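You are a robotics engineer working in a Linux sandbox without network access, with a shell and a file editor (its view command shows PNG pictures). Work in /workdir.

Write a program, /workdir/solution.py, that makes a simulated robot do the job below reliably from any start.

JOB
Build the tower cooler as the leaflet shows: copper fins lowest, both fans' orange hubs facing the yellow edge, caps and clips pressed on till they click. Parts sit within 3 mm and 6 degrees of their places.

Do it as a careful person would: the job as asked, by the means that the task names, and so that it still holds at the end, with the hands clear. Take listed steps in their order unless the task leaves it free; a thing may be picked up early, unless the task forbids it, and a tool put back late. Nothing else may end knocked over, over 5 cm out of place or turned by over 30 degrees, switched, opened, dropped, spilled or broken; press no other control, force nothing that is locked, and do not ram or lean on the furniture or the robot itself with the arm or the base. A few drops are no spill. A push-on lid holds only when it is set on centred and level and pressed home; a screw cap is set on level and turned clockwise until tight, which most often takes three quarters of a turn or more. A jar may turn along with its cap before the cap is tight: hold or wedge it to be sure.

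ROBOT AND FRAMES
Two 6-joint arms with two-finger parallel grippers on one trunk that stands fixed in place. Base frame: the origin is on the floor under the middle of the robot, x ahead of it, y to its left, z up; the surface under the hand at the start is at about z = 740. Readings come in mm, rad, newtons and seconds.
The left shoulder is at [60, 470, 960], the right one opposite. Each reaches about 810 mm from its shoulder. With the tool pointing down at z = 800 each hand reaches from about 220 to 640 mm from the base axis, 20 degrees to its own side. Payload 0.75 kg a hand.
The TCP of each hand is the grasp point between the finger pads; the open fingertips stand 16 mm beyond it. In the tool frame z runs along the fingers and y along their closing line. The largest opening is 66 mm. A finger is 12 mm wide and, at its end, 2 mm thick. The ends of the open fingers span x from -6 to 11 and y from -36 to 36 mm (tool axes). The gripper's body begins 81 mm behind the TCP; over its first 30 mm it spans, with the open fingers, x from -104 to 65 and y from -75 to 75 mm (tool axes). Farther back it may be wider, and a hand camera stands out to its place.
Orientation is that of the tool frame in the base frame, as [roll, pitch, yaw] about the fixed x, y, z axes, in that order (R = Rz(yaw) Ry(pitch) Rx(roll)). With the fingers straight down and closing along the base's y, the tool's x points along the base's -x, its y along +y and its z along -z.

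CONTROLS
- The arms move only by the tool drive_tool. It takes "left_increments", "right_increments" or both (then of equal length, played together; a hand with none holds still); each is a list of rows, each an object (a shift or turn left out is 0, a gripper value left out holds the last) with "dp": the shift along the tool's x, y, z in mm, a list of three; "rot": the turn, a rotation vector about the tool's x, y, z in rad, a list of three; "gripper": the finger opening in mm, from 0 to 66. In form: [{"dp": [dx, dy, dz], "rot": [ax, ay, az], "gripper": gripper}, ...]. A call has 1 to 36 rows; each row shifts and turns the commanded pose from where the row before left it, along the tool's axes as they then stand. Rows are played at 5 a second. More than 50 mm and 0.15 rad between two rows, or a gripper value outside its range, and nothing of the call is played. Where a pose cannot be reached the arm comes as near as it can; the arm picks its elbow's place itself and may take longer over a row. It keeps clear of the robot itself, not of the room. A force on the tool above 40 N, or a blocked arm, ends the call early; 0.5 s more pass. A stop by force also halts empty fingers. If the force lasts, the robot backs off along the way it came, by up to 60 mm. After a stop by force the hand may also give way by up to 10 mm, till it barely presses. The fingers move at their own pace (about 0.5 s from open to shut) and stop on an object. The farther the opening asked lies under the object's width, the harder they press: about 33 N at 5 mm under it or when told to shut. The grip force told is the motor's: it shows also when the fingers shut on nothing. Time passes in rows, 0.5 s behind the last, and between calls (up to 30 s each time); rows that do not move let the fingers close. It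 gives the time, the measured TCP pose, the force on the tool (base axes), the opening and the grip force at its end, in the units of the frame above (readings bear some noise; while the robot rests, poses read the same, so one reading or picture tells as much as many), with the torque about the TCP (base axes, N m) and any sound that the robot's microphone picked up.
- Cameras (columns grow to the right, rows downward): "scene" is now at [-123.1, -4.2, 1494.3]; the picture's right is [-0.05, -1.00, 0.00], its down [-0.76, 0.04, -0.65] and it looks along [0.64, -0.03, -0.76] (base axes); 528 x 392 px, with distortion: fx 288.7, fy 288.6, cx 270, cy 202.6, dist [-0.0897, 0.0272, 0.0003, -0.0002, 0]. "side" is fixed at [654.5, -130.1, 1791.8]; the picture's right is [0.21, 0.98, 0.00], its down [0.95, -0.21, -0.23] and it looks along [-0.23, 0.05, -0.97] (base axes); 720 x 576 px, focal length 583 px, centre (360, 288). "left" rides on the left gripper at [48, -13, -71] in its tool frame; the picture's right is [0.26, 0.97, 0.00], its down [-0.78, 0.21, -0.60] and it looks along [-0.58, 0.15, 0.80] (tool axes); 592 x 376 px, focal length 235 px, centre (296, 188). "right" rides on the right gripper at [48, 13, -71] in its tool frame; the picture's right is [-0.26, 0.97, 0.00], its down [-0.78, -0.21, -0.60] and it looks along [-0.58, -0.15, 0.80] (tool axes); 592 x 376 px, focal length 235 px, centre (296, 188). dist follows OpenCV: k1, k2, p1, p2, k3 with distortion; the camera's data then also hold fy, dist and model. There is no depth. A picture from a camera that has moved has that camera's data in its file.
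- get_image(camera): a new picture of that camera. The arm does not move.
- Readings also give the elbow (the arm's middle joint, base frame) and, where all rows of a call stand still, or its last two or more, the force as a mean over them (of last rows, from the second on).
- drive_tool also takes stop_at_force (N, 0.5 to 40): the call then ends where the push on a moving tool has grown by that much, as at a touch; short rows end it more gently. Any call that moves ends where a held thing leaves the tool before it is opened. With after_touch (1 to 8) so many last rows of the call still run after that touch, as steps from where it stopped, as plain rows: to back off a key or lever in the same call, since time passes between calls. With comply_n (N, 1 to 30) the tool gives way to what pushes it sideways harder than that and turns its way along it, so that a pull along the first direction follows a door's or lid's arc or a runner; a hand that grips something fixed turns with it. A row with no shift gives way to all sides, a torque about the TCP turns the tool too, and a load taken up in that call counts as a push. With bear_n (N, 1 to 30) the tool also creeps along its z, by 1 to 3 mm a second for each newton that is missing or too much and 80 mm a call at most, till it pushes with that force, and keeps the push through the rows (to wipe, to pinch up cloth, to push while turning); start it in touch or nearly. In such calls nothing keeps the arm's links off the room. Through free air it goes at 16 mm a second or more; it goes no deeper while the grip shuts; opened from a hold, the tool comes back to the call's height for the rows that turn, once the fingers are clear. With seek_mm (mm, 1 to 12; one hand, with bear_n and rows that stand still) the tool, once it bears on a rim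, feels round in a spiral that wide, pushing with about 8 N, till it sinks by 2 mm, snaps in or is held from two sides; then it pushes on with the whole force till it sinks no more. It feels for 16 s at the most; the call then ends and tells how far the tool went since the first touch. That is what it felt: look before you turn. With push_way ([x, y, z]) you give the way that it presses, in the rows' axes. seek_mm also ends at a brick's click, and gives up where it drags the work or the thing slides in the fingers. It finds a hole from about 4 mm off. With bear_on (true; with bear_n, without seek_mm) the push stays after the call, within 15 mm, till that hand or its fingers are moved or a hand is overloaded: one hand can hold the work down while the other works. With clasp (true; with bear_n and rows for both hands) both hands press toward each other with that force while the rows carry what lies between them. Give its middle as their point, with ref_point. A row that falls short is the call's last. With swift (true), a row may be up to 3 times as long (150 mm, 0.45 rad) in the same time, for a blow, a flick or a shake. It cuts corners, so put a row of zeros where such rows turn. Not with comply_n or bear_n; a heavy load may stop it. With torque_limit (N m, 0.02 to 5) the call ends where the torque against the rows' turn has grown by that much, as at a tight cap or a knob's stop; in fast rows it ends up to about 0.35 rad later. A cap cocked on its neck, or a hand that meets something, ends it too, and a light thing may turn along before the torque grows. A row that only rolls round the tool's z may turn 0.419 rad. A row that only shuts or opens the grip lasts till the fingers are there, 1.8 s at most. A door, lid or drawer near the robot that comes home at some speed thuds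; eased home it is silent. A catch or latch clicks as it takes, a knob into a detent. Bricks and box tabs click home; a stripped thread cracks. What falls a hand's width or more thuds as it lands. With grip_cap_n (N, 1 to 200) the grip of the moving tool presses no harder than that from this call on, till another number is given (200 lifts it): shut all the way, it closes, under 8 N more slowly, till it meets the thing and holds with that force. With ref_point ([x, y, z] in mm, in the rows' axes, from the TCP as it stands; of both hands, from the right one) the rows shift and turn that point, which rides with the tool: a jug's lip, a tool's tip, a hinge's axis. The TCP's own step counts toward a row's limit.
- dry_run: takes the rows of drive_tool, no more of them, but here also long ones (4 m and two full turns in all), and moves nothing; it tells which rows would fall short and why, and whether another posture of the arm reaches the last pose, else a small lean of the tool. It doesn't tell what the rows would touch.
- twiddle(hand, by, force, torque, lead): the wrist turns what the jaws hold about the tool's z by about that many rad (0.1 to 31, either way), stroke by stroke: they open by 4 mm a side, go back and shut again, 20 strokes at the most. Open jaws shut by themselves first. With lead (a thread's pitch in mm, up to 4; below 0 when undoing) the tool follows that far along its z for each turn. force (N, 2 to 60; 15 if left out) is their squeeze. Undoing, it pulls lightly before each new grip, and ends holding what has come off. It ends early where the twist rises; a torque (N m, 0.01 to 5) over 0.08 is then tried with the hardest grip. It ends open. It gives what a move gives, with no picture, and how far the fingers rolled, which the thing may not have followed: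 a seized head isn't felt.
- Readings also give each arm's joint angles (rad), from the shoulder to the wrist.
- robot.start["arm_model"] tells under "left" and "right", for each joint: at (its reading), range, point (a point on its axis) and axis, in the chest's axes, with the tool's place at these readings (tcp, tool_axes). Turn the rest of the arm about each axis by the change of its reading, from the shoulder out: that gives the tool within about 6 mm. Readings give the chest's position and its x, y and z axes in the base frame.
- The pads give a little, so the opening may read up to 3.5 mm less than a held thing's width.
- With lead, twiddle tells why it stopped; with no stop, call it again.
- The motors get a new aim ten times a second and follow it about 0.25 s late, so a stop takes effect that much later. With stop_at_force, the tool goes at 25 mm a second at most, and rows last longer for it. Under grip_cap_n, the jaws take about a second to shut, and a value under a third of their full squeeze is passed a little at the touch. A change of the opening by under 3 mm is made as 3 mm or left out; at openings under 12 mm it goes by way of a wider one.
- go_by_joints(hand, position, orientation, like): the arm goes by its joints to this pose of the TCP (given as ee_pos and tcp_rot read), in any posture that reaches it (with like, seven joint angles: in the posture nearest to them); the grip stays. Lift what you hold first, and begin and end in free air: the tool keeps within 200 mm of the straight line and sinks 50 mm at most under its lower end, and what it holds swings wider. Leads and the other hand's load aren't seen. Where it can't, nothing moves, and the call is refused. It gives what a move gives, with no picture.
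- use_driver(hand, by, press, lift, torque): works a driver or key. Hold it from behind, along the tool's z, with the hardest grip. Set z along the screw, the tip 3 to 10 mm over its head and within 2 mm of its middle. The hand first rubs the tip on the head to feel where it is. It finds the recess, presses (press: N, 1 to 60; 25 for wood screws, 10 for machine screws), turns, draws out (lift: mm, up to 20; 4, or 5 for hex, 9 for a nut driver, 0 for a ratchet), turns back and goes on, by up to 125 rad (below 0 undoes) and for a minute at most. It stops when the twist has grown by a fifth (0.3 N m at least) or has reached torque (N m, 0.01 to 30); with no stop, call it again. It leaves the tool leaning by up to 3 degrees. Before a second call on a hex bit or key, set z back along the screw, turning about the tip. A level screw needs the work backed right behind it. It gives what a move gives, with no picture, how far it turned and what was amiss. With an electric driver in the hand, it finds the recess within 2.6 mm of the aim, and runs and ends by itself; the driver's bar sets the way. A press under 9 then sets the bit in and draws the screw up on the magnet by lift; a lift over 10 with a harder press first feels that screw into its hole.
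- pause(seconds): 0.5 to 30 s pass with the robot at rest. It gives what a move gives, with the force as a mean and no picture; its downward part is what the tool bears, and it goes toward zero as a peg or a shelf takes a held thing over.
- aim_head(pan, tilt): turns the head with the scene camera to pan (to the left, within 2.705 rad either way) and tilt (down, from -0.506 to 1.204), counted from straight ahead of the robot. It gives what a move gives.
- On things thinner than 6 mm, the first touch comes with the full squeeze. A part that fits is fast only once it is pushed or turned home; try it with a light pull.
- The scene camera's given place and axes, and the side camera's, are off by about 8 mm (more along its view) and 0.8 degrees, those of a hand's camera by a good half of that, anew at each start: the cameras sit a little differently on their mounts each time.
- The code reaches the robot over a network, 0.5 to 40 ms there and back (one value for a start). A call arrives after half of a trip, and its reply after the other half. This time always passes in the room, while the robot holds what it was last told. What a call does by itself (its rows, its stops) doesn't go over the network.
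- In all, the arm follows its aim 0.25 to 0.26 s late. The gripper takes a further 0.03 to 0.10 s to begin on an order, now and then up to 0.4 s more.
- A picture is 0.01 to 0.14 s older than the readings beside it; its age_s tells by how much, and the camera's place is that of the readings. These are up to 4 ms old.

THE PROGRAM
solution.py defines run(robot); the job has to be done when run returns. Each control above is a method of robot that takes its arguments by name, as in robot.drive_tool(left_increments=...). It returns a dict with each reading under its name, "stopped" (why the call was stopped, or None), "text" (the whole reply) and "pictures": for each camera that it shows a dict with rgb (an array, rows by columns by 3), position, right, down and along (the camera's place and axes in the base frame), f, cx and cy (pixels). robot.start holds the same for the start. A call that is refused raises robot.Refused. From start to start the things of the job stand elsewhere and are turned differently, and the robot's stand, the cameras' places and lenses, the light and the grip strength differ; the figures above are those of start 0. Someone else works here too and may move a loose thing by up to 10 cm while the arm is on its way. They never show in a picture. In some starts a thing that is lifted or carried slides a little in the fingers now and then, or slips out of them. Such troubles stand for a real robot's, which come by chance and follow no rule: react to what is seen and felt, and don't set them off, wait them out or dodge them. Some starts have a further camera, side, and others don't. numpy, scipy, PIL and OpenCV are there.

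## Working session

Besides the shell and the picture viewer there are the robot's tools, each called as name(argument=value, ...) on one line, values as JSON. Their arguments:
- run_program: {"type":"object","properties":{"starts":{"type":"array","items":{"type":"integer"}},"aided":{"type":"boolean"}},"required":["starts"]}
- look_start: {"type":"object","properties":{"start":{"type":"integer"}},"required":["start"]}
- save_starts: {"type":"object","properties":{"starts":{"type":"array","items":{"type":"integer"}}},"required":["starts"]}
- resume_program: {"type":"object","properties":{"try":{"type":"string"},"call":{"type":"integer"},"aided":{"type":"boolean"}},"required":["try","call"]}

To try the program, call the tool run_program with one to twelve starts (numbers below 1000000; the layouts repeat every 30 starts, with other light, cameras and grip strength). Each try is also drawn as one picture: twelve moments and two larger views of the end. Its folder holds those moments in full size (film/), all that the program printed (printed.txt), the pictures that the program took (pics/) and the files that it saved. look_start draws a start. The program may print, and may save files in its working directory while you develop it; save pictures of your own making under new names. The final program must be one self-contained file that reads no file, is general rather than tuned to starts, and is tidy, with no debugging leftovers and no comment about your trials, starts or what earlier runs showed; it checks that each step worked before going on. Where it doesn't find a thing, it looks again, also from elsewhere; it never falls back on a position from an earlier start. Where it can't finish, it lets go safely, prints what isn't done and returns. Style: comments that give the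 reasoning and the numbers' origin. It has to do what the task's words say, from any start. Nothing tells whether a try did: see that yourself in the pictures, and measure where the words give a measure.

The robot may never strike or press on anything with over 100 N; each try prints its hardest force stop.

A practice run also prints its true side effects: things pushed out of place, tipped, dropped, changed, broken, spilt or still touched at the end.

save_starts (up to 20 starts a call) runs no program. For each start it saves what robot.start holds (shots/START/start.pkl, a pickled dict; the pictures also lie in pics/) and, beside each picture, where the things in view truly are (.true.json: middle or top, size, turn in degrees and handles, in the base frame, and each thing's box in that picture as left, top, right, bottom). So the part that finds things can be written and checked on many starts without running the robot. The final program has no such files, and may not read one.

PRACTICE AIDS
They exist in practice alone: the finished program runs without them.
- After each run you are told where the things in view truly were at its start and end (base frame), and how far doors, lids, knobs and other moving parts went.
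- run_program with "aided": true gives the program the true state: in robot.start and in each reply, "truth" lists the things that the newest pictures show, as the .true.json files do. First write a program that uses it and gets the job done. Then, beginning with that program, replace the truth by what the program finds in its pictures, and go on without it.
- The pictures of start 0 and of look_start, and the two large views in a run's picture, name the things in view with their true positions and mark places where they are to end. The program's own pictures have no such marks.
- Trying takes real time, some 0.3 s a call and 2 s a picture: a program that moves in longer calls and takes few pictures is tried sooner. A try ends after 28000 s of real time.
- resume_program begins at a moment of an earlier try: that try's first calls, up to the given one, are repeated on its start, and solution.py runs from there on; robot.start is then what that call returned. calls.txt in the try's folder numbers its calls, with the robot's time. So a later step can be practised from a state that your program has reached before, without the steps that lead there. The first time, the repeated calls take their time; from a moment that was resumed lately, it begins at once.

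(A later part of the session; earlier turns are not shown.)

```bash
cd /workdir; cat src/d_picture.py src/e_arm.py
```

```text
# ======================================================================================
# Pictures: a shape's pose is found by laying its edges on the picture's edges.
# ======================================================================================
class Fit:
    """A pose, how well the picture pins it down (information matrix, in its own axes), the
    share of its visible edges that were found, and how much edge was visible."""

    def __init__(self, pose, info, share, seen):
        self.pose, self.info, self.share, self.seen = pose, info, share, seen


class Picture:
    """A hand camera's picture.  Poses go in and out in the frame in which `camera` is given."""

    def __init__(self, data, camera):
        self.rgb = np.asarray(data["rgb"])
        self.focal = float(data["f"])
        self.centre = np.array([data["cx"], data["cy"]], float) - 0.5
        self.size = np.array(self.rgb.shape[1::-1])
        self.camera = camera
        self.image = cv2.GaussianBlur(self.rgb.astype(np.float32), (0, 0), 0.6)
        self.blind = np.zeros(self.rgb.shape[:2], np.uint8)
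        self.slopes = [cv2.Sobel(self.image, -1, *d) / 8 for d in ((1, 0), (0, 1))]
        # Most of a picture is plain, so the median slope measures the grain.
        self.faint = max(4.0, 3.5 * float(np.median(norm(self.slopes[0][::3, ::3], axis=2))))
        self.edge_maps = None
        self.arm = self.q = None    # who took it, and at which joint readings

    @property
    def eye(self):
        return self.camera[:3, 3]

    def project(self, points):
        X = (np.asarray(points, float) - self.eye) @ self.camera[:3, :3]
        return X[..., :2] / np.maximum(X[..., 2:], 1.0) * self.focal + self.centre

    def on_plane(self, pixels, z):
        """Where the rays through these pixels meet the level z."""
        p = (np.asarray(pixels, float) - self.centre) / self.focal
        rays = np.concatenate([p, np.ones_like(p[..., :1])], -1) @ self.camera[:3, :3].T
        return self.eye + rays * (z - self.eye[2]) / np.minimum(rays[..., 2:], -1e-3)

    def at(self, layer, pixels):
        p = np.clip(np.rint(pixels), 0, self.size - 1).astype(int)
        return layer[p[..., 1], p[..., 0]]

    def shows(self, pixels):
        return ((pixels > 2) & (pixels < self.size - 3)).all(-1) & (self.at(self.blind, pixels) == 0)

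    def outline(self, shape, pose, grow=0):
        """A mask of where a shape appears."""
        mask = np.zeros_like(self.blind)
        for _, _, corners in shape.solids:
            X = carry(pose, corners)
            X = X[(X - self.eye) @ self.camera[:3, 2] > 2]
            if len(X) > 2:
                hull = cv2.convexHull(np.rint(np.clip(self.project(X), -2e4, 2e4)).astype(np.int32))
                cv2.fillConvexPoly(mask, hull, 1)
        return cv2.dilate(mask, np.ones((2 * grow + 1,) * 2, np.uint8))

    def edges_of(self, shape, pose, screens=(), whole=False):
        """The shape's edge points that face the camera and aren't behind a screen (shape, pose);
        unless whole, only those in the clear part of the picture."""
        e = shape.seen_from(carry(inv(pose), self.eye))
        if not whole:
            e = e[self.shows(self.project(carry(pose, e[:, :3])))]
        for other, other_pose in screens:
            back = inv(other_pose)
            e = e[~other.hides(carry(back, self.eye), carry(back @ pose, e[:, :3]), 0.6)]
        return e

    def linearise(self, e, pose):
        """Pixels, normals, and the pixels' motion along the normals per motion of the pose."""
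        T = inv(self.camera) @ pose
        X = carry(T, e[:, :3])
        X[:, 2] = np.maximum(X[:, 2], 1.0)
        pixels = self.project(carry(pose, e[:, :3]))
        along = unit(self.project(carry(pose, e[:, :3] + 0.1 * e[:, 3:6])) - pixels)
        normals = np.c_[along[:, 1], -along[:, 0]]
        g = self.focal / X[:, 2:] * np.c_[normals, -(normals * X[:, :2]).sum(1) / X[:, 2]] @ T[:3, :3]
        return pixels, normals, np.c_[g, np.cross(e[:, :3], g)]

    def edges_near(self, pixels, normals, reach):
        """Offsets and merits of the three strongest colour steps along each normal."""
        s = np.arange(-reach - 1, reach + 1.01, 0.5)
        line = pixels[:, None] + normals[:, None] * s[:, None]
        beside = np.c_[-normals[:, 1], normals[:, 0]][:, None]
        profile = sum(cv2.remap(self.image, (line + a * beside).astype(np.float32), None, cv2.INTER_LINEAR,
                                borderMode=cv2.BORDER_REPLICATE) for a in (-1.2, 0, 1.2)) / 3
        slope = norm(profile[:, 2:] - profile[:, :-2], axis=2)
        a, b, c = slope[:, :-2], slope[:, 1:-1], slope[:, 2:]
        peaks = np.where((b > a) & (b >= c), b, 0)
        places = s[2:-2] + np.clip(0.25 * (a - c) / np.minimum(a - 2 * b + c, -1e-6), -0.25, 0.25)
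        best = np.argsort(-peaks, 1)[:, :3]
        peaks = np.take_along_axis(peaks, best, 1)
        merit = peaks ** 3 / (peaks ** 3 + self.faint ** 3) * np.sqrt(peaks / (peaks[:, :1] + 1e-6))
        return np.take_along_axis(places, best, 1), merit

    def fit(self, shape, pose, spread, reaches=(4, 2.5, 1.5), screens=(), expected=None):
        """Refine a pose.  `spread` is how far it may lie from `expected` (six deviations or an
        information matrix).  Each edge point is drawn to the steps near it, ever more choosily."""
        prior = np.diag(np.asarray(spread, float) ** -2) if np.ndim(spread) == 1 else spread
        expected = pose if expected is None else expected
        for reach in reaches:
            e = self.edges_of(shape, pose, screens)
            if len(e) < 8:
                return Fit(pose, np.zeros((6, 6)), 0.0, 0.0)
            pixels, normals, J = self.linearise(e, pose)
            places, merit = self.edges_near(pixels, normals, reach)
            x, x0 = np.zeros(6), offset(expected, pose)
            for width in np.geomspace(0.6 * reach, 0.3 * reach, 6):
                pull = merit * np.exp(-0.5 * ((places - (J @ x)[:, None]) / width) ** 2)
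                total = pull.sum(1)
                # Neighbouring points err alike, so each counts as if it were off by twice the width.
                weight = e[:, 13] * total / (total + 0.2) / (2 * width) ** 2
                info = J.T @ (J * weight[:, None])
                x = np.linalg.solve(info + prior, J.T @ (weight * (pull * places).sum(1) / (total + 1e-9)) - prior @ x0)
            pose = pose @ step(x)
        found = (merit * np.exp(-0.5 * ((places - (J @ x)[:, None]) / 0.8) ** 2)).max(1)
        return Fit(pose, info, float(found @ e[:, 13] / e[:, 13].sum()), float(e[:, 13].sum()))

    def maps(self):
        """For eight directions: how clearly an edge with that normal passes near each pixel."""
        if self.edge_maps is None:
            gx, gy = self.slopes
            xx, xy, yy = (gx * gx).sum(2), (gx * gy).sum(2), (gy * gy).sum(2)
            self.edge_maps = []
            for a in np.arange(8) * np.pi / 8:
                energy = np.cos(a) ** 2 * xx + np.sin(2 * a) * xy + np.sin(a) ** 2 * yy
                clear = energy / (energy + (1.3 * self.faint) ** 2) * (energy / (xx + yy + 1e-3)) ** 3
                clear = cv2.dilate(clear.astype(np.float32), np.ones((2, 2), np.uint8), anchor=(0, 0))
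                self.edge_maps.append(cv2.GaussianBlur(clear, (0, 0), 0.9))
            self.edge_maps = np.array(self.edge_maps)
        return self.edge_maps

    def search(self, shape, poses, reach, screens=(), keep=3):
        """Slide each of the poses level, up to `reach` either way; the best few, best first."""
        maps, found = self.maps(), []
        for pose in poses:
            e = self.edges_of(shape, pose, screens, whole=True)
            if len(e) < 8:
                continue
            e = e[::len(e) // 140 + 1]
            _, normals, _ = self.linearise(e, pose)
            way = np.rint(np.arctan2(normals[:, 1], normals[:, 0]) * 8 / np.pi).astype(int) % 8
            pitch = 1.6 * norm(pose[:3, 3] - self.eye) / self.focal
            ticks = np.arange(-int(reach / pitch), int(reach / pitch) + 1) * pitch
            slides = np.stack(np.meshgrid(ticks, ticks, [0.0]), -1).reshape(-1, 3)
            pixels = self.project(carry(pose, e[:, :3]) + slides[:, None])
            p = np.clip(np.rint(pixels - 0.5), 0, self.size - 1).astype(int)
            # A point out of sight neither proves nor disproves the pose.
            scores = np.where(self.shows(pixels), maps[way, p[..., 1], p[..., 0]], 0.25) @ e[:, 13] / e[:, 13].sum()
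            for _ in range(2):
                i = scores.argmax()
                found.append((scores[i], shift(*slides[i]) @ pose))
                scores[norm(slides - slides[i], axis=1) < 2.5 * pitch] = -1
        found.sort(key=lambda item: -item[0])
        return [pose for _, pose in found[:keep]]

    def find(self, shape, poses, reach, spread, screens=(), keep=3):
        """Search, refine the best few, and take the one that shows most edge."""
        fits = [self.fit(shape, pose, spread, screens=screens) for pose in self.search(shape, poses, reach, screens, keep)]
        return max(fits, key=lambda f: f.share * f.seen ** 0.3, default=Fit(poses[0], np.zeros((6, 6)), 0.0, 0.0))


def camera_mount(data, opening, nominal):
    """The camera's true pose in the tool frame, from where the dark fingers appear.  The mount
    is off by about 4.5 mm and 0.45 degrees, which is much for a grasp."""
    picture, fingers = Picture(data, nominal), finger_shape(opening)

    def outline_at(pose):
        eye = carry(inv(pose), picture.eye)
        e = picture.edges_of(fingers, pose)
        sides = [((eye - e[:, :3]) * e[:, k:k + 3]).sum(1) > 0 for k in (6, 9)]
        return e[sides[0] != sides[1]]

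    pose = np.eye(4)
    bright = cv2.GaussianBlur(np.log(picture.image.sum(2) + 30), (0, 0), 1.5)
    for reach, pitch in ((15, 1.5), (3, 0.6)):
        e = outline_at(pose)
        _, normals, J = picture.linearise(e, pose)
        outward = 2 * pitch * normals * np.sign((J[:, :3] * (e[:, 6:9] + e[:, 9:12])).sum(1))[:, None]
        ticks = np.arange(-reach, reach + 0.01, pitch)
        slides = np.stack(np.meshgrid(ticks, ticks, ticks), -1).reshape(-1, 3)
        pixels = picture.project(carry(pose, e[:, :3]) + slides[:, None])
        contrast = np.clip(picture.at(bright, pixels + outward) - picture.at(bright, pixels - outward), -0.5, 0.7)
        pose = shift(*slides[contrast.mean(1).argmax()]) @ pose
    rim = Shape()
    rim.edges = outline_at(pose)
    fit = picture.fit(rim, pose, (5, 5, 5, 0.006, 0.006, 0.006), expected=np.eye(4))
    return inv(fit.pose) @ nominal, fit.share


# ======================================================================================
# The arms.  Link sizes and joint ranges are those of robot.start["arm_model"].
# ======================================================================================
TABLE = 740.0
CRUISE = TABLE + 140    # hands and loads travel above this: the finished tower is 126 high
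UPPER_ARM, FOREARM, HAND, ELBOW_BEND = 305.85, 300.0, 199.75, 0.19596
REACH = 598.0           # of the wrist's centre, a little short of the stretched arm
JOINT_AXES = (2, 1, 1, 2, 1, 2)
JOINT_RANGES = np.array([[-2.9, -1.7, 0.1, -2.9, 0.15, -2.9], [2.9, 1.15, 3.0, 2.9, 2.1, 2.9]])
# A joint stands still until its aim is this far ahead of it (measured by coming to the same
# pose from both sides).
PLAY = np.array([3.5, 11.5, 6.0, 2.5, 1.0, 4.5]) * 1e-3

STIFFNESS = np.array([87, 290, 190, 77, 200, 40]) * 1e3     # N mm per rad, from the joints' lag under a known pull


class Trouble(Exception):
    """Something did not go as planned; the step is begun again from what can be seen."""


def pose_from(position, axes):
    T = shift(*position)
    T[:3, :3] = Rotation.from_matrix(axes).as_matrix()
    return T


def camera_pose(data):
    return pose_from(data["position"], np.c_[data["right"], data["down"], data["along"]])


def pointing_down(yaw, pitch=0.0):
    """The tool's axes when its camera looks toward `yaw` and its tips swing that way by `pitch`."""
    return turn(z=yaw) @ turn(y=np.pi - pitch)


def sag(q):
    """How far the joints hang from their aims under the arm's own weight (measured)."""
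    return np.array([0, 6 + 15 * np.sin(q[1] + ELBOW_BEND) + 6 * np.sin(q[1] + q[2]), 8.5, 0, -2, 0]) * 1e-3


def eased(n):
    """n shares of a way, with a soft start and stop."""
    t = np.arange(1, n + 1) / n
    return t * t * (3 - 2 * t)


class Arm:
    """Poses are true ones: `errors` (six joint zeros, a shift of the shoulder and a misfit of the
    hand, all learnt from pictures) stand between them and the joint readings q."""

    def __init__(self, robot, side):
        self.robot, self.side = robot, side
        self.shoulder = np.array([60.0, 470.0 if side == "left" else -470.0, 960.0])
        self.errors = np.zeros(15)
        self.load = None        # the part in the fingers
        self.grasp = None       # that part's pose in the tool frame
        self.hold = None        # how it is held
        self.picture = None     # the first picture with it
        self.read(robot.pause(seconds=0.5))
        self.aim = self.q - sag(self.q)
        data = robot.get_image(camera=side)["pictures"][side]
        self.told_mount = inv(self.chain(self.q)[-1]) @ camera_pose(data)
        self.mount, self.mount_share = camera_mount(data, self.opening, self.told_mount)

    def read(self, reply):
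        self.reply = reply
        axes = Rotation.from_euler("xyz", reply[self.side + "_tcp_rot"]).as_matrix()
        self.q = self.inverse(pose_from(reply[self.side + "_ee_pos"], axes))
        self.opening = reply[self.side + "_gripper_width"]

    # ---- kinematics
    def chain(self, q):
        """The frames of the six joints and of the tool."""
        waist = shift(*self.shoulder) @ turn(z=q[0])
        shoulder = waist @ turn(y=q[1] + ELBOW_BEND)
        elbow = shoulder @ shift(z=UPPER_ARM) @ turn(y=q[2] - ELBOW_BEND)
        forearm = elbow @ turn(z=q[3])
        wrist = forearm @ shift(z=FOREARM) @ turn(y=q[4])
        hand = wrist @ turn(z=q[5])
        return waist, shoulder, elbow, forearm, wrist, hand, hand @ shift(z=HAND)

    def inverse(self, T):
        w = T[:3, 3] - HAND * T[:3, 2] - self.shoulder
        d, waist, rise = norm(w), np.arctan2(w[1], w[0]), np.arctan2(np.hypot(w[0], w[1]), w[2])
        upper = rise - np.arccos(np.clip((UPPER_ARM ** 2 + d * d - FOREARM ** 2) / (2 * UPPER_ARM * d), -1, 1))
        fore = rise + np.arccos(np.clip((FOREARM ** 2 + d * d - UPPER_ARM ** 2) / (2 * FOREARM * d), -1, 1))
        M = (turn(z=waist) @ turn(y=fore))[:3, :3].T @ T[:3, :3]
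        return np.array([waist, upper - ELBOW_BEND, fore - upper + ELBOW_BEND, np.arctan2(M[1, 2], M[0, 2]),
                         np.arccos(np.clip(M[2, 2], -1, 1)), np.arctan2(M[2, 1], -M[2, 0])])

    def pose_at(self, q):
        return shift(*self.errors[6:9]) @ self.chain(q + self.errors[:6])[-1] @ step(self.errors[9:])

    @property
    def pose(self):
        return self.pose_at(self.q)

    def joints_for(self, T):
        return self.inverse(shift(*-self.errors[6:9]) @ T @ inv(step(self.errors[9:]))) - self.errors[:6]

    def stretch(self, T):
        """How far the wrist's centre is from the shoulder at this pose."""
        return norm(T[:3, 3] - HAND * T[:3, 2] - self.shoulder - self.errors[6:9])

    def reaches(self, T, spare=0.0):
        """`spare` is kept in hand for corrections: mm of reach, and a hundredth as many rad."""
        if self.stretch(T) > REACH - spare:
            return False
        q = self.joints_for(T)
        return bool((q > JOINT_RANGES[0] + spare / 100).all() and (q < JOINT_RANGES[1] - spare / 100).all())

    def drawn_in(self, T):
        """The pose moved level toward the shoulder as far as is needed to reach it."""
        w = T[:3, 3] - HAND * T[:3, 2] - self.shoulder - self.errors[6:9]
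        excess = norm(w[:2]) - np.sqrt(max((REACH - 3) ** 2 - w[2] ** 2, 1.0))
        return shift(*-unit(w[:2]) * max(excess, 0.0)) @ T

    def strain(self, q, force):
        """How far the joints' aims must lead for the fingertips to exert this force."""
        frames = self.chain(q)
        tips = carry(frames[-1], TIP)
        return np.array([np.cross(tips - T[:3, 3], force) @ T[:3, k] for T, k in zip(frames, JOINT_AXES)]) / STIFFNESS

    # ---- motion
    def drive(self, aims, grip=None, **options):
        """Send joint aims as rows.  A call that ends early leaves the aim unknown."""
        T, rows = self.chain(self.aim)[-1], []
        for q in aims:
            goal, excess = self.chain(q)[-1], np.inf
            while excess > 1:
                d = offset(T, goal)
                excess = max(norm(d[:3]) / 48, norm(d[3:]) / 0.145, 1)
                d = np.r_[(d[:3] / excess).round(1), (d[3:] / excess).round(3)]     # so that rounding cannot add up
                rows.append({"dp": d[:3].tolist(), "rot": d[3:].tolist()})
                T = T @ step(d)
        if grip is not None:
            rows[0]["gripper"] = float(grip)
        self.aim = self.inverse(T)
        for i in range(0, len(rows), 36):
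            self.read(self.robot.drive_tool(**{self.side + "_increments": rows[i:i + 36]}, **options))
            if self.reply["stopped"]:
                self.aim = self.q - sag(self.q)
                raise Trouble("%s arm stopped: %s" % (self.side, self.reply["stopped"]))

    def follow(self, path, grip=None, free=True):
        """Go through these joint readings.  A joint that has to move is aimed ahead by its play;
        one that hasn't is aimed at the middle of its play, where friction holds it still."""
        lead, aims = np.zeros(6), []
        for before, q in zip([self.q] + path, path):
            lead = np.clip(lead + (q - before) / 1e-3, -1, 1)
            aims.append(q - sag(q) + np.rint(lead * 0.7) * PLAY)
        self.drive(aims + [aims[-1]] * (len(aims) > 2), grip)
        if free:
            # What is left over in free air shows that the robot's aim isn't quite where we take it to be.
            self.aim = self.aim + 0.7 * np.clip(self.q - path[-1], -0.03, 0.03) * (np.abs(lead) > 0.7)

    def paced(self, corners, pace):
        """Rows along a chain of joint readings, at most `pace` mm and pace / 320 rad each."""
        corners = np.array(corners)
        poses = [self.chain(q)[-1] for q in corners]
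        steps = [max(norm(d[:3]), 320 * norm(d[3:]), 1e-6) for d in map(offset, poses, poses[1:])]
        way = np.r_[0, np.cumsum(steps)]
        n = int(np.ceil(way[-1] / pace))
        speed = np.minimum(1, np.minimum(np.arange(n + 2) + 1, n + 2 - np.arange(n + 2)) / 3) if n > 1 else np.ones(1)
        speed = np.insert(speed, len(speed) // 2, np.ones(max(0, int(np.ceil(way[-1] / pace - speed.sum())))))
        marks = np.cumsum(speed) / speed.sum() * way[-1]
        return list(np.array([np.interp(marks, way, column) for column in corners.T]).T)

    def straight(self, A, B):
        """Joint readings along the straight way from A to B."""
        d = offset(A, B)
        n = int(max(norm(d[:3]) / 8, norm(d[3:]) / 0.05)) + 1
        return [self.joints_for(self.drawn_in(A @ step(d * k / n))) if k < n else self.joints_for(B) for k in range(1, n + 1)]

    def move(self, *poses, pace=25.0, grip=None, free=True):
        """Go in straight lines through these poses."""
        if not self.reaches(poses[-1], -5):
            raise Trouble("the %s arm cannot reach a pose" % self.side)
        corners = [self.q]
        for A, B in zip((self.pose,) + poses, poses):
            corners += self.straight(A, B)
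        if np.abs(np.diff(corners, axis=0)).max() > 0.5:
            raise Trouble("the %s wrist would have to flip" % self.side)
        self.follow(self.paced(corners, pace), grip, free)

    def settle(self, T, within=0.6, tries=4):
        """Correct the hand until its tips are this near to pose T (and turned as exactly)."""
        for _ in range(tries):
            d = offset(T, self.pose)
            if norm(d[:3]) < within and norm(d[3:]) < within / 70:
                break
            self.move(T, pace=8)

    def set_grip(self, opening):
        self.drive([self.aim] * 4, opening)

    def lowest(self, T):
        """The height of the lowest point of the hand or its load."""
        points = hand_points(self.opening)
        if self.load is not None:
            points = np.vstack([points] + [carry(self.grasp, corners) for _, _, corners in SHAPES[self.load.kind].solids])
        return carry(T, points)[:, 2].min()

    def raised(self, T, floor=CRUISE):
        return self.drawn_in(shift(z=max(0.0, floor - self.lowest(T))) @ T)

    def travel(self, T, grip=None, floor=CRUISE):
        """Rise, swing over by the joints (which keeps the wrist inside its range), and come down."""
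        if not self.reaches(T, -5):
            raise Trouble("the %s arm cannot reach a pose" % self.side)
        here = self.pose
        start, end = self.raised(here, floor), self.raised(T, floor)
        q0, q1 = self.joints_for(start), self.joints_for(end)
        over = [self.joints_for(self.raised(self.pose_at(q0 + (q1 - q0) * t), floor)) for t in np.linspace(0, 1, 13)[1:]]
        corners = [self.q] + self.straight(here, start) + over + self.straight(end, T)
        self.follow(self.paced(corners, 40.0 if self.load is None else 30.0), grip)

    def park(self):
        """Fold up beside the work, where the other arm never comes."""
        rest = shift(270, self.shoulder[1] * 1.1, 960) @ pointing_down(0.0)
        if norm(self.pose[:3, 3] - rest[:3, 3]) > 60:
            self.travel(rest)

    # ---- looking
    def look(self):
        data = self.robot.get_image(camera=self.side)["pictures"][self.side]
        self.q = self.inverse(camera_pose(data) @ inv(self.told_mount))
        picture = Picture(data, self.pose @ self.mount)
        picture.blind = picture.outline(finger_shape(self.opening), self.pose, 3)
        picture.arm, picture.q = self, self.q
        return picture

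    def viewpoint(self, target, distance, yaw=None, pitch=0.0, floor=CRUISE):
        """A pose that shows `target` in the clear band above the fingers, as nearly as wished."""
        outward = np.arctan2(*(np.asarray(target[:2]) - self.shoulder[:2])[::-1])
        ray = self.mount[:3, :3] @ unit([0.0, -0.46, 1.0])
        for more in np.arange(0, 60, 5) * DEG:
            for share in (1.0, 0.6, 0.3, 0.0):
                T = pointing_down(outward + share * wrap((outward if yaw is None else yaw) - outward), pitch + more)
                sight = T[:3, :3] @ ray
                T[:3, 3] = target - distance * sight - T[:3, :3] @ self.mount[:3, 3]
                T[:3, 3] += sight * max(0.0, floor - self.lowest(T)) / sight[2]
                if self.reaches(T, 3):
                    return T
        return None
```

```bash
cd /workdir; cat src/f_sight.py src/g_world.py src/h_bench.py
```

```text
# ======================================================================================
# Sighting parts anywhere in a picture: colours propose, edges decide.
# ======================================================================================
MAT = np.array([83.0, 142.0, 148.0])    # the mat's usual colour serves as the white balance


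@functools.lru_cache(1)
def colours(picture):
    """Masks by name.  Hue is in degrees, saturation runs to 1 and value to 255."""
    def split(rgb):
        h, s, v = cv2.split(cv2.cvtColor(rgb, cv2.COLOR_RGB2HSV))
        return h, s, v, (h > 165) & (h < 200) & (s > 0.3) & (v > 50) & (picture.blind == 0)

    rgb = picture.image
    mat = split(rgb)[3]
    if mat.sum() > 1500:
        rgb = (rgb * MAT / np.median(rgb[mat], axis=0)).astype(np.float32)
    h, s, v, mat = split(rgb)
    warmth = (rgb[..., 0] - rgb[..., 2]) / (v + 1)
    copper = (h >= 11) & (h < 34) & (s > 0.38) & (v > 45)
    dark = (v < 55) | ((v < 110) & (s < 0.3))
    return {"mat": mat, "copper": copper, "dark": dark, "frame": dark | copper,
            "red": ((h > 340) | (h < 11)) & (s > 0.35) & (v > 45),
            "yellow": (h > 38) & (h < 75) & (s > 0.42) & (v > 110),
            "blue": (h > 208) & (h < 245) & (s > 0.42) & (v > 55),
            "pale": (v > 125) & (s < 0.25) & (warmth < 0.1)}


def lattice(xs, ys, zs):
    return np.stack(np.meshgrid(xs, ys, zs), -1).reshape(-1, 3).astype(float)


def ring(x, y, z):
    points = lattice(np.linspace(-x, x, 6), np.linspace(-y, y, 5), z)
    return points[(np.abs(points[:, 0]) == x) | (np.abs(points[:, 1]) == y)]


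def plate_paint(colour):
    return [(colour, True, lattice((-34, -25, -8, 8, 25, 34), (-16, -5, 5, 16), PLATE)), (colour, False, ring(47, 29, 4))]


# For each kind: (colour, whether it must be there or must not, points in the part's frame).
PAINT = {
    "copper": plate_paint("copper"), "aluminium": plate_paint("pale"), "cover": plate_paint("blue"),
    "cradle": [("pale", True, lattice((-38, -10, 10, 38), (-45, -18, 18, 45), 17)), ("pale", False, ring(53, 60, 11))],
    "core": [("copper", True, lattice((-32, 0, 32), (-13, 13), BLOCK_TOP)),
             ("yellow", True, lattice(np.linspace(-54, 54, 7), -51.5, 16)),
             ("dark", True, lattice((-57, 57), (-38, 34, 47), 16))],
    "fan": [("frame", True, np.vstack([lattice((-35, -18, 0, 18, 35), (-8, 8), 78), lattice((-35, 35), (-8, 8), (4, 14, 66))])),
            ("frame", False, np.vstack([ring(46, 18, 82), ring(46, 18, 0)]))],
    "clip": [("red", True, np.vstack([lattice(0, np.linspace(-47, 47, 7), 20), lattice(0, 0, (4, 8, 12))])),
             ("red", False, np.vstack([lattice(0, (-45, -25, 0, 25, 45), 33), lattice(0, (-30, -18, 18, 30), 6)]))]}
# How each kind is found lying: packs lie on pegs in a tray, a clip on its side, where the
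# socket props it up by 6 degrees.  Each is (pose, turn after which it looks the same).
RESTS = {"copper": (shift(z=TABLE + 15), np.pi), "aluminium": (shift(z=TABLE + 15), np.pi),
         "cover": (shift(z=TABLE), np.pi), "cradle": (shift(z=TABLE), np.pi), "core": (shift(z=TABLE), 2 * np.pi),
         "fan": (shift(z=TABLE), np.pi), "clip": (shift(z=TABLE + 10) @ turn(y=96 * DEG), 2 * np.pi)}
# The least share of edges and agreement of colours at which a sighting is believed.
PROOF = {"core": (0.66, 0.7), "cradle": (0.73, 0.72), "copper": (0.76, 0.8), "aluminium": (0.75, 0.82),
         "cover": (0.75, 0.8), "fan": (0.65, 0.7), "clip": (0.64, 0.82)}
BENCH = lattice(np.arange(170, 800, 4), np.arange(-640, 520, 4), 0)


def painted(picture, patches, pose, slides=np.zeros((1, 3))):
    """For each slide of the pose, how well each patch agrees; what is out of sight counts half."""
    scores = []
    for colour, wanted, points in patches:
        pixels = picture.project(carry(pose, points) + slides[:, None])
        scores.append(np.where(picture.shows(pixels), picture.at(colours(picture)[colour], pixels) == wanted, 0.5).mean(1))
    return np.array(scores)


def proposals(picture, kind, rest, period, least):
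    """Poses on the bench at which the colours look like this kind, best first."""
    patches, found = PAINT[kind], []
    colour, _, points = patches[0]
    pixels = picture.project(BENCH + (0, 0, carry(rest, points)[0, 2]))
    seeds = BENCH[picture.shows(pixels) & picture.at(cv2.dilate(colours(picture)[colour].astype(np.uint8), np.ones((3, 3))) > 0, pixels)]
    for yaw in np.arange(0, period - 0.01, 10 * DEG):
        pose = turn(z=yaw) @ rest
        middle = shift(*-carry(pose, points).mean(0)[:2]) @ pose
        slides = seeds[painted(picture, [(colour, True, points[::3])], middle, seeds)[0] > 0.65]
        scores = painted(picture, patches, middle, slides)
        good = (scores[0] > 0.7) & (scores.min(0) > 0.45) & (scores.mean(0) > least)
        found += [(score, slide, middle) for score, slide in zip(scores.mean(0)[good], slides[good])]
    found.sort(key=lambda item: -item[0])
    kept = []
    for score, slide, middle in found:
        if len(kept) < 7 and all(norm(slide - other) > 24 for other, _ in kept):
            kept.append((slide, shift(*slide) @ middle))
    return [pose for _, pose in kept]


def turned(pose, angle, about=(0, 0, 0)):
    """The pose turned about the vertical through one of its points."""
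    pivot = carry(pose, about)
    return shift(*pivot) @ turn(z=angle) @ shift(*-pivot) @ pose


def parts_in(picture):
    """(kind, fit) for every part but the caps that the picture shows well."""
    found = []
    for kind, (least_share, least_paint) in PROOF.items():
        shape = SHAPES[kind]
        spread = (8, 15, 8, 0.15, 0.15, 0.15) if kind == "clip" else (15, 15, 8, 0.03, 0.03, 0.15)
        for pose in proposals(picture, kind, *RESTS[kind], least_paint - 0.04):
            fit = picture.find(shape, [turned(pose, a * DEG) for a in (-8, 0, 8)], 7, spread, keep=2)
            in_view = fit.seen / picture.edges_of(shape, fit.pose, whole=True)[:, 13].sum()
            if fit.share > least_share and in_view > 0.55 and painted(picture, PAINT[kind], fit.pose).mean() > least_paint:
                found.append((kind, fit))
    found.sort(key=lambda item: -item[1].share)
    return [(kind, fit) for i, (kind, fit) in enumerate(found)
            if not any(kind == k and norm(f.pose[:3, 3] - fit.pose[:3, 3]) < 22 for k, f in found[:i])]


def caps_in(picture):
    """Fits for the pale blobs of a cap's size.  Each pins down only the line of sight."""
    pale = colours(picture)["pale"].astype(np.uint8)
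    count, labels, stats, middles = cv2.connectedComponentsWithStats(pale)
    thickness = cv2.distanceTransform(pale, cv2.DIST_L2, 5)
    found = []
    for i in np.flatnonzero(stats[1:, cv2.CC_STAT_AREA] > 10) + 1:
        x, y, w, h, area = stats[i]
        place = picture.on_plane(middles[i], TABLE + 12)
        sight = place - picture.eye
        scale = sight @ picture.camera[:3, 2] / picture.focal                 # mm per pixel
        size = area * scale ** 2 * (unit(sight) @ picture.camera[:3, 2])      # a cap shows 113 to 180 square mm
        radius = thickness[y:y + h, x:x + w][labels[y:y + h, x:x + w] == i].max() * scale
        if (65 < size < 300 and radius > 3.8 and area > 0.5 * w * h and picture.shows(np.array([[x, y], [x + w, y + h]])).all()
                and (place[:2] > BENCH[0, :2]).all() and (place[:2] < BENCH[-1, :2]).all()):
            info = np.zeros((6, 6))
            info[:3, :3] = (np.eye(3) - np.outer(unit(sight), unit(sight))) / (1.0 + scale) ** 2
            found.append(("cap", Fit(shift(*place - 9 * UP), info, 0.8, 1.0)))
    return found


def hub_vote(picture, pose):
    """Positive if this fan's orange hub is on its -y face, negative if on the other; 0 if the
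    picture cannot tell."""
    eye = carry(inv(pose), picture.eye) - (0, 0, 40)
    side = np.sign(eye[1])
    facing = (abs(eye[1]) - 12.5) / norm(eye)
    pixels = picture.project(carry(pose, lattice((-5, 0, 5), 12 * side, (35, 40, 45))))
    if facing < 0.15 or not picture.shows(pixels).all():
        return 0.0
    orange = picture.at(colours(picture)["copper"], pixels).mean()
    return -side * facing * (2 * orange - 0.5)
# ======================================================================================
# The bench: where the parts lie.  The same sightings teach the arms' errors, because a part
# that lies still has to appear in one place, level, from every posture of both arms.
# ======================================================================================
COUNTS = {"core": 1, "cradle": 1, "cover": 1, "copper": 2, "aluminium": 4, "fan": 2, "clip": 2, "cap": 4}
ERROR_SPREAD = np.array([0.012, 0.012, 0.012, 0.035, 0.03, 0.07, 6, 3, 4, 1, 1, 1, 0.005, 0.005, 0.005])
READING_SPREAD = np.array([0.4, 0.4, 0.4, 0.004, 0.004, 0.004])     # what these errors leave unexplained
HALF_TURN = turn(z=np.pi)


class Sighting:
    def __init__(self, picture, kind, fit):
        self.arm, self.q, self.kind, self.share = picture.arm, picture.q, kind, fit.share
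        self.seen = inv(picture.camera) @ fit.pose
        self.hub = hub_vote(picture, fit.pose) if kind == "fan" else 0.0
        # Blur makes a part look a little larger or smaller, so its distance is less sure than the fit says.
        along = np.r_[carry(inv(fit.pose), picture.eye), 0, 0, 0] * 0.012
        self.variance = inv(fit.info + np.diag([1e-4] * 3 + [1.0] * 3)) + np.outer(along, along)

    @property
    def pose(self):
        return self.arm.pose_at(self.q) @ self.arm.mount @ self.seen

    def turn_like(self, pose):
        """All but the core look the same after half a turn, and a cap after any."""
        if self.kind == "cap":
            self.seen = self.seen @ turn(z=heading(pose) - heading(self.pose))
        elif self.kind != "core" and self.pose[:3, 0] @ pose[:3, 0] < 0:
            flip = np.array([-1, -1, 1, -1, -1, 1])
            self.seen, self.hub, self.variance = self.seen @ HALF_TURN, -self.hub, self.variance * np.outer(flip, flip)

    def linearise(self, pose):
        """The miss against this pose, and its change with each of the arm's errors."""
        frames = [shift(*self.arm.errors[6:9]) @ T for T in self.arm.chain(self.q + self.arm.errors[:6])]
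        here = frames[-1] @ step(self.arm.errors[9:]) @ self.arm.mount @ self.seen
        axes = np.array([T[:3, k] for T, k in zip(frames, JOINT_AXES)] + list(frames[-1][:3, :3].T))
        pivots = np.array([T[:3, 3] for T in frames[:6] + frames[-1:] * 3])
        turns = np.c_[np.cross(axes, here[:3, 3] - pivots), axes]
        shifts = np.c_[np.vstack([np.eye(3), axes[6:]]), np.zeros((6, 3))]
        twists = np.vstack([turns[:6], shifts, turns[6:]])
        return offset(pose, here), (twists.reshape(-1, 3) @ pose[:3, :3]).reshape(-1, 6).T


class Stay:
    """A part's time in one place, with the sightings of it there."""

    def __init__(self, kind, pose, sightings=()):
        self.kind, self.pose, self.sightings = kind, pose, list(sightings)
        self.height = {"cap": TABLE + 3}.get(kind) or RESTS[kind][0][2, 3]

    @property
    def evidence(self):
        return sum(s.share - 0.55 for s in self.sightings)

    def rest_error(self):
        """How far the pose is from lying as its kind lies, in deviations, and the derivative."""
        loose = self.kind in ("clip", "cap")
        J = np.zeros((3, 6))
        J[0, :3] = self.pose[2, :3] / (5.0 if loose else 1.0)
        miss = [(self.pose[2, 3] - self.height) / (5.0 if loose else 1.0), 0, 0]
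        if self.kind != "clip":
            J[1, 3] = J[2, 4] = 1 / 0.003
            miss[1:] = self.pose[2, 1] / 0.003, -self.pose[2, 0] / 0.003
        return np.array(miss), J


def adjust(arms, stays, rounds=4):
    """Least squares over both arms' errors and all the stays' poses; outliers fade out."""
    size = 15 * len(arms) + 6 * len(stays)
    for _ in range(rounds):
        H, g = np.zeros((size, size)), np.zeros(size)
        for k, arm in enumerate(arms):
            own = np.arange(15 * k, 15 * k + 15)
            H[own, own] += ERROR_SPREAD ** -2
            g[own] += arm.errors / ERROR_SPREAD ** 2
        for k, stay in enumerate(stays):
            own = 15 * len(arms) + np.arange(6 * k, 6 * k + 6)
            miss, J = stay.rest_error()
            H[np.ix_(own, own)] += J.T @ J + 1e-6 * np.eye(6)
            g[own] += J.T @ miss
            for s in stay.sightings:
                s.turn_like(stay.pose)
                miss, J = s.linearise(stay.pose)
                W = inv(s.variance + J[:, 9:] * READING_SPREAD ** 2 @ J[:, 9:].T)
                W /= 1 + miss @ W @ miss / 10
                J = np.c_[J, -np.eye(6)]
                both = np.r_[15 * arms.index(s.arm) + np.arange(15), own]
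                H[np.ix_(both, both)] += J.T @ W @ J
                g[both] += J.T @ W @ miss
        change = -np.linalg.solve(H, g)
        for k, arm in enumerate(arms):
            arm.errors = arm.errors + change[15 * k:15 * k + 15]
        for stay, d in zip(stays, change[15 * len(arms):].reshape(-1, 6)):
            stay.pose = stay.pose @ step(d)


def grouped(sightings, gate):
    """Sightings of one kind that agree within gate(kind) become one stay."""
    stays = []
    for s in sorted(sightings, key=lambda s: -s.share):
        pose = s.pose
        if s.kind != "clip":        # along the line of sight to the height at which it should be
            eye, height = (s.arm.pose_at(s.q) @ s.arm.mount)[:3, 3], Stay(s.kind, pose).height
            pose = shift(*eye + (pose[:3, 3] - eye) * (height - eye[2]) / (pose[2, 3] - eye[2])) @ turn(z=heading(pose))
        period = 2 * np.pi if s.kind in ("core", "clip") else np.pi
        near = [(norm(stay.pose[:2, 3] - pose[:2, 3]), k) for k, stay in enumerate(stays) if stay.kind == s.kind
                and (s.kind == "cap" or abs(wrap(heading(stay.pose, 1) - heading(pose, 1), period)) < 0.35)]
        if near and min(near)[0] < gate(s.kind):
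            stays[min(near)[1]].sightings.append(s)
        else:
            stays.append(Stay(s.kind, pose, [s]))
    return stays


def reconciled(arms, sightings):
    """Before the arms are known, only the parts that exist once can be matched between pictures."""
    sure = [s for s in sightings if s.kind not in ("fan", "cap", "clip")]
    adjust(arms, grouped(sure, lambda kind: 90 if COUNTS[kind] == 1 else 0), 6)
    adjust(arms, grouped(sure, lambda kind: 25))
    stays = grouped(sightings, lambda kind: 11 if kind == "cap" else 15)
    adjust(arms, stays)
    return stays
# Views that cover the bench: (x, y, the way the camera looks).  The second set looks from other
# sides, for what the first one missed.
VIEWS = [{"right": [(300, -110, 0.2), (420, -110, 0.2), (540, -110, 0.2), (670, -110, 0.2), (670, -380, 0.2), (540, -380, 0.2),
                    (420, -380, 0.2), (300, -380, 0.2), (400, -270, 1.7), (450, -80, 1.7), (520, -380, -1.2)],
          "left": [(300, 170, -0.2), (420, 170, -0.2), (540, 170, -0.2), (620, 60, -0.2), (400, 20, -1.8), (430, 250, 1.0)]},
         {"right": [(x, y, yaw) for y, yaw in ((-480, -1.0), (-330, 1.2), (-180, -0.6), (-30, 1.2)) for x in (290, 430, 570, 690)],
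          "left": [(x, y, yaw) for y, yaw in ((300, -1.2), (120, 0.6)) for x in (300, 450, 600)]}]
CELL = BENCH[1, 0] - BENCH[0, 0]
GRID = len(set(BENCH[:, 1])), len(set(BENCH[:, 0]))


def cells(points):
    """Row and column of the bench's grid under each point."""
    index = np.clip(np.rint((points[..., 1::-1] - BENCH[0, 1::-1]) / CELL), 0, np.subtract(GRID, 1)).astype(int)
    return index[..., 0], index[..., 1]


def corners_of(kind, pose):
    return carry(pose, np.vstack([corners for _, _, corners in SHAPES[kind].solids]))


def footprint(kind, pose, margin=0.0):
    """The grid cells under a part."""
    mask = np.zeros(GRID, np.uint8)
    cv2.fillConvexPoly(mask, cv2.convexHull(np.array(cells(corners_of(kind, pose))[::-1], np.int32).T.copy()), 1)
    return cv2.dilate(mask, cv2.getStructuringElement(cv2.MORPH_ELLIPSE, (2 * round(margin / CELL) + 1,) * 2)) > 0


def middle(part):
    corners = corners_of(part.kind, part.pose)
    return (corners.min(0) + corners.max(0)) / 2


class Bench:
    """The parts that are still loose, the tower, and where the mat is bare."""

    def __init__(self, robot):
        self.robot = robot
        self.arms = [Arm(robot, "left"), Arm(robot, "right")]
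        self.loose = []
        self.core = None
        self.built = []                 # (kind, pose on the core) of what has been put on
        self.tower = SHAPES["core"]
        self.mat = np.zeros(GRID, bool)

    def other(self, arm):
        return self.arms[arm is self.arms[0]]

    def shape_of(self, part):
        return self.tower if part is self.core else SHAPES[part.kind]

    def standing(self, but=None):
        return [part for part in self.loose + [self.core] if part not in (None, but)]

    def add_to_tower(self, kind, seat):
        self.built.append((kind, seat))
        self.tower = Shape().add(self.tower).add(SHAPES[kind], seat, 0.3)      # parts have play on the rods

    def take_away(self, part):
        """What lay with bare mat all round it leaves bare mat."""
        self.loose.remove(part)
        under = footprint(part.kind, part.pose, 12 if part.kind == "fan" else 8)
        around = footprint(part.kind, part.pose, 20) & ~under
        for other in self.standing():
            around &= ~footprint(other.kind, other.pose, 8)
        if around.any() and self.mat[around].mean() > 0.85:
            self.mat |= under

    def note_mat(self, picture):
        pixels = picture.project(BENCH + TABLE * UP)
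        bare = cv2.erode(colours(picture)["mat"].astype(np.uint8), np.ones((2, 2), np.uint8))
        self.mat |= (picture.shows(pixels) & (picture.at(bare, pixels) > 0)).reshape(GRID)

    def look(self, arm):
        picture = arm.look()
        self.note_mat(picture)
        return picture

    def view(self, arm, target, distance, yaw=None):
        """A picture of a place, or None if the arm cannot get one."""
        pose = arm.viewpoint(np.asarray(target, float), distance, yaw)
        if pose is not None:
            self.other(arm).park()
            arm.travel(pose, grip=0)
            return arm.look()

    def nearest_arm(self, place):
        return min(self.arms, key=lambda arm: norm(place - arm.shoulder))

    # ---- finding everything
    def missing(self, kind):
        return COUNTS[kind] - sum(k == kind for k, _ in self.built) - sum(arm.load is not None and arm.load.kind == kind for arm in self.arms)

    def believed(self, stays):
        """The best attested stays of each kind.  Larger parts go first, and what would stand
        inside one of them is some detail of it."""
        chosen = []
        for kind in COUNTS:
            taken = np.zeros(GRID, bool)
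            for part in chosen:
                if part.kind != "cover" or kind == "fan":
                    taken |= footprint(part.kind, part.pose, 20 if kind == "fan" and part.kind in ("copper", "aluminium") else 0)
            candidates = [s for s in stays if s.kind == kind and (kind == "clip" or not taken[cells(middle(s))])]
            chosen += sorted(candidates, key=lambda s: -s.evidence)[:self.missing(kind)]
        return chosen

    def survey(self):
        """Look over the whole bench, and again closely at whatever stays doubtful."""
        pictures, sightings = [], []

        def take(arm, target, distance, yaw):
            picture = self.view(arm, target, distance, yaw)
            if picture:
                pictures.append(picture)
                sightings.extend(Sighting(picture, kind, fit) for kind, fit in parts_in(picture) + caps_in(picture))

        def doubtful(part):
            return part.evidence < 0.6 or (part.kind == "fan" and abs(sum(s.hub for s in part.sightings)) < 0.3)

        for views in VIEWS:
            for arm in self.arms[::-1]:
                for x, y, yaw in views[arm.side]:
                    take(arm, (x, y, TABLE), 370, yaw)
            parts = self.believed(reconciled(self.arms, sightings))
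            for k in range(3):
                for part in filter(doubtful, parts):
                    place = middle(part)
                    for side in (-1, 1):
                        take(self.nearest_arm(place), place + side * 50 * part.pose[:3, 1], 260, side * (0.4 + 0.5 * k))
                parts = self.believed(reconciled(self.arms, sightings))
            if len(parts) == sum(map(self.missing, COUNTS)) and not any(map(doubtful, parts)):
                break
        for picture in pictures:
            picture.camera = picture.arm.pose_at(picture.q) @ picture.arm.mount
            self.note_mat(picture)
        for part in parts:
            if sum(s.hub for s in part.sightings) < 0:
                part.pose = part.pose @ HALF_TURN
        self.core = next((part for part in parts if part.kind == "core"), self.core)
        self.loose = [part for part in parts if part.kind != "core"]

    # ---- finding one part exactly
    def measure(self, picture, part, reach, turns=(0,), screens=()):
        """Update a part's pose from a picture, if it is there."""
        screens = list(screens) + [(self.shape_of(p), p.pose) for p in self.standing(part) if norm(p.pose[:3, 3] - part.pose[:3, 3]) < 160]
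        if part.kind == "clip":
            start, spread = part.pose, (3, 10, 10, 0.1, 0.1, 0.1)
        elif part.kind == "cap":
            start, spread = level(part.pose), (10, 10, 3, 0.01, 0.01, 0.01)
        else:
            start, spread = level(part.pose), (10, 10, 1.5, 0.004, 0.004, 0.1)
        fit = picture.find(self.shape_of(part), [turned(start, a * DEG) for a in turns], reach, spread, screens)
        print("   measure", part.kind, round(fit.share, 2), round(fit.seen), offset(part.pose, fit.pose) * (1, 1, 1, 57, 57, 57))
        if fit.share < (0.45 if part.kind == "cap" else 0.55):
            return False
        part.pose = fit.pose
        return True
```

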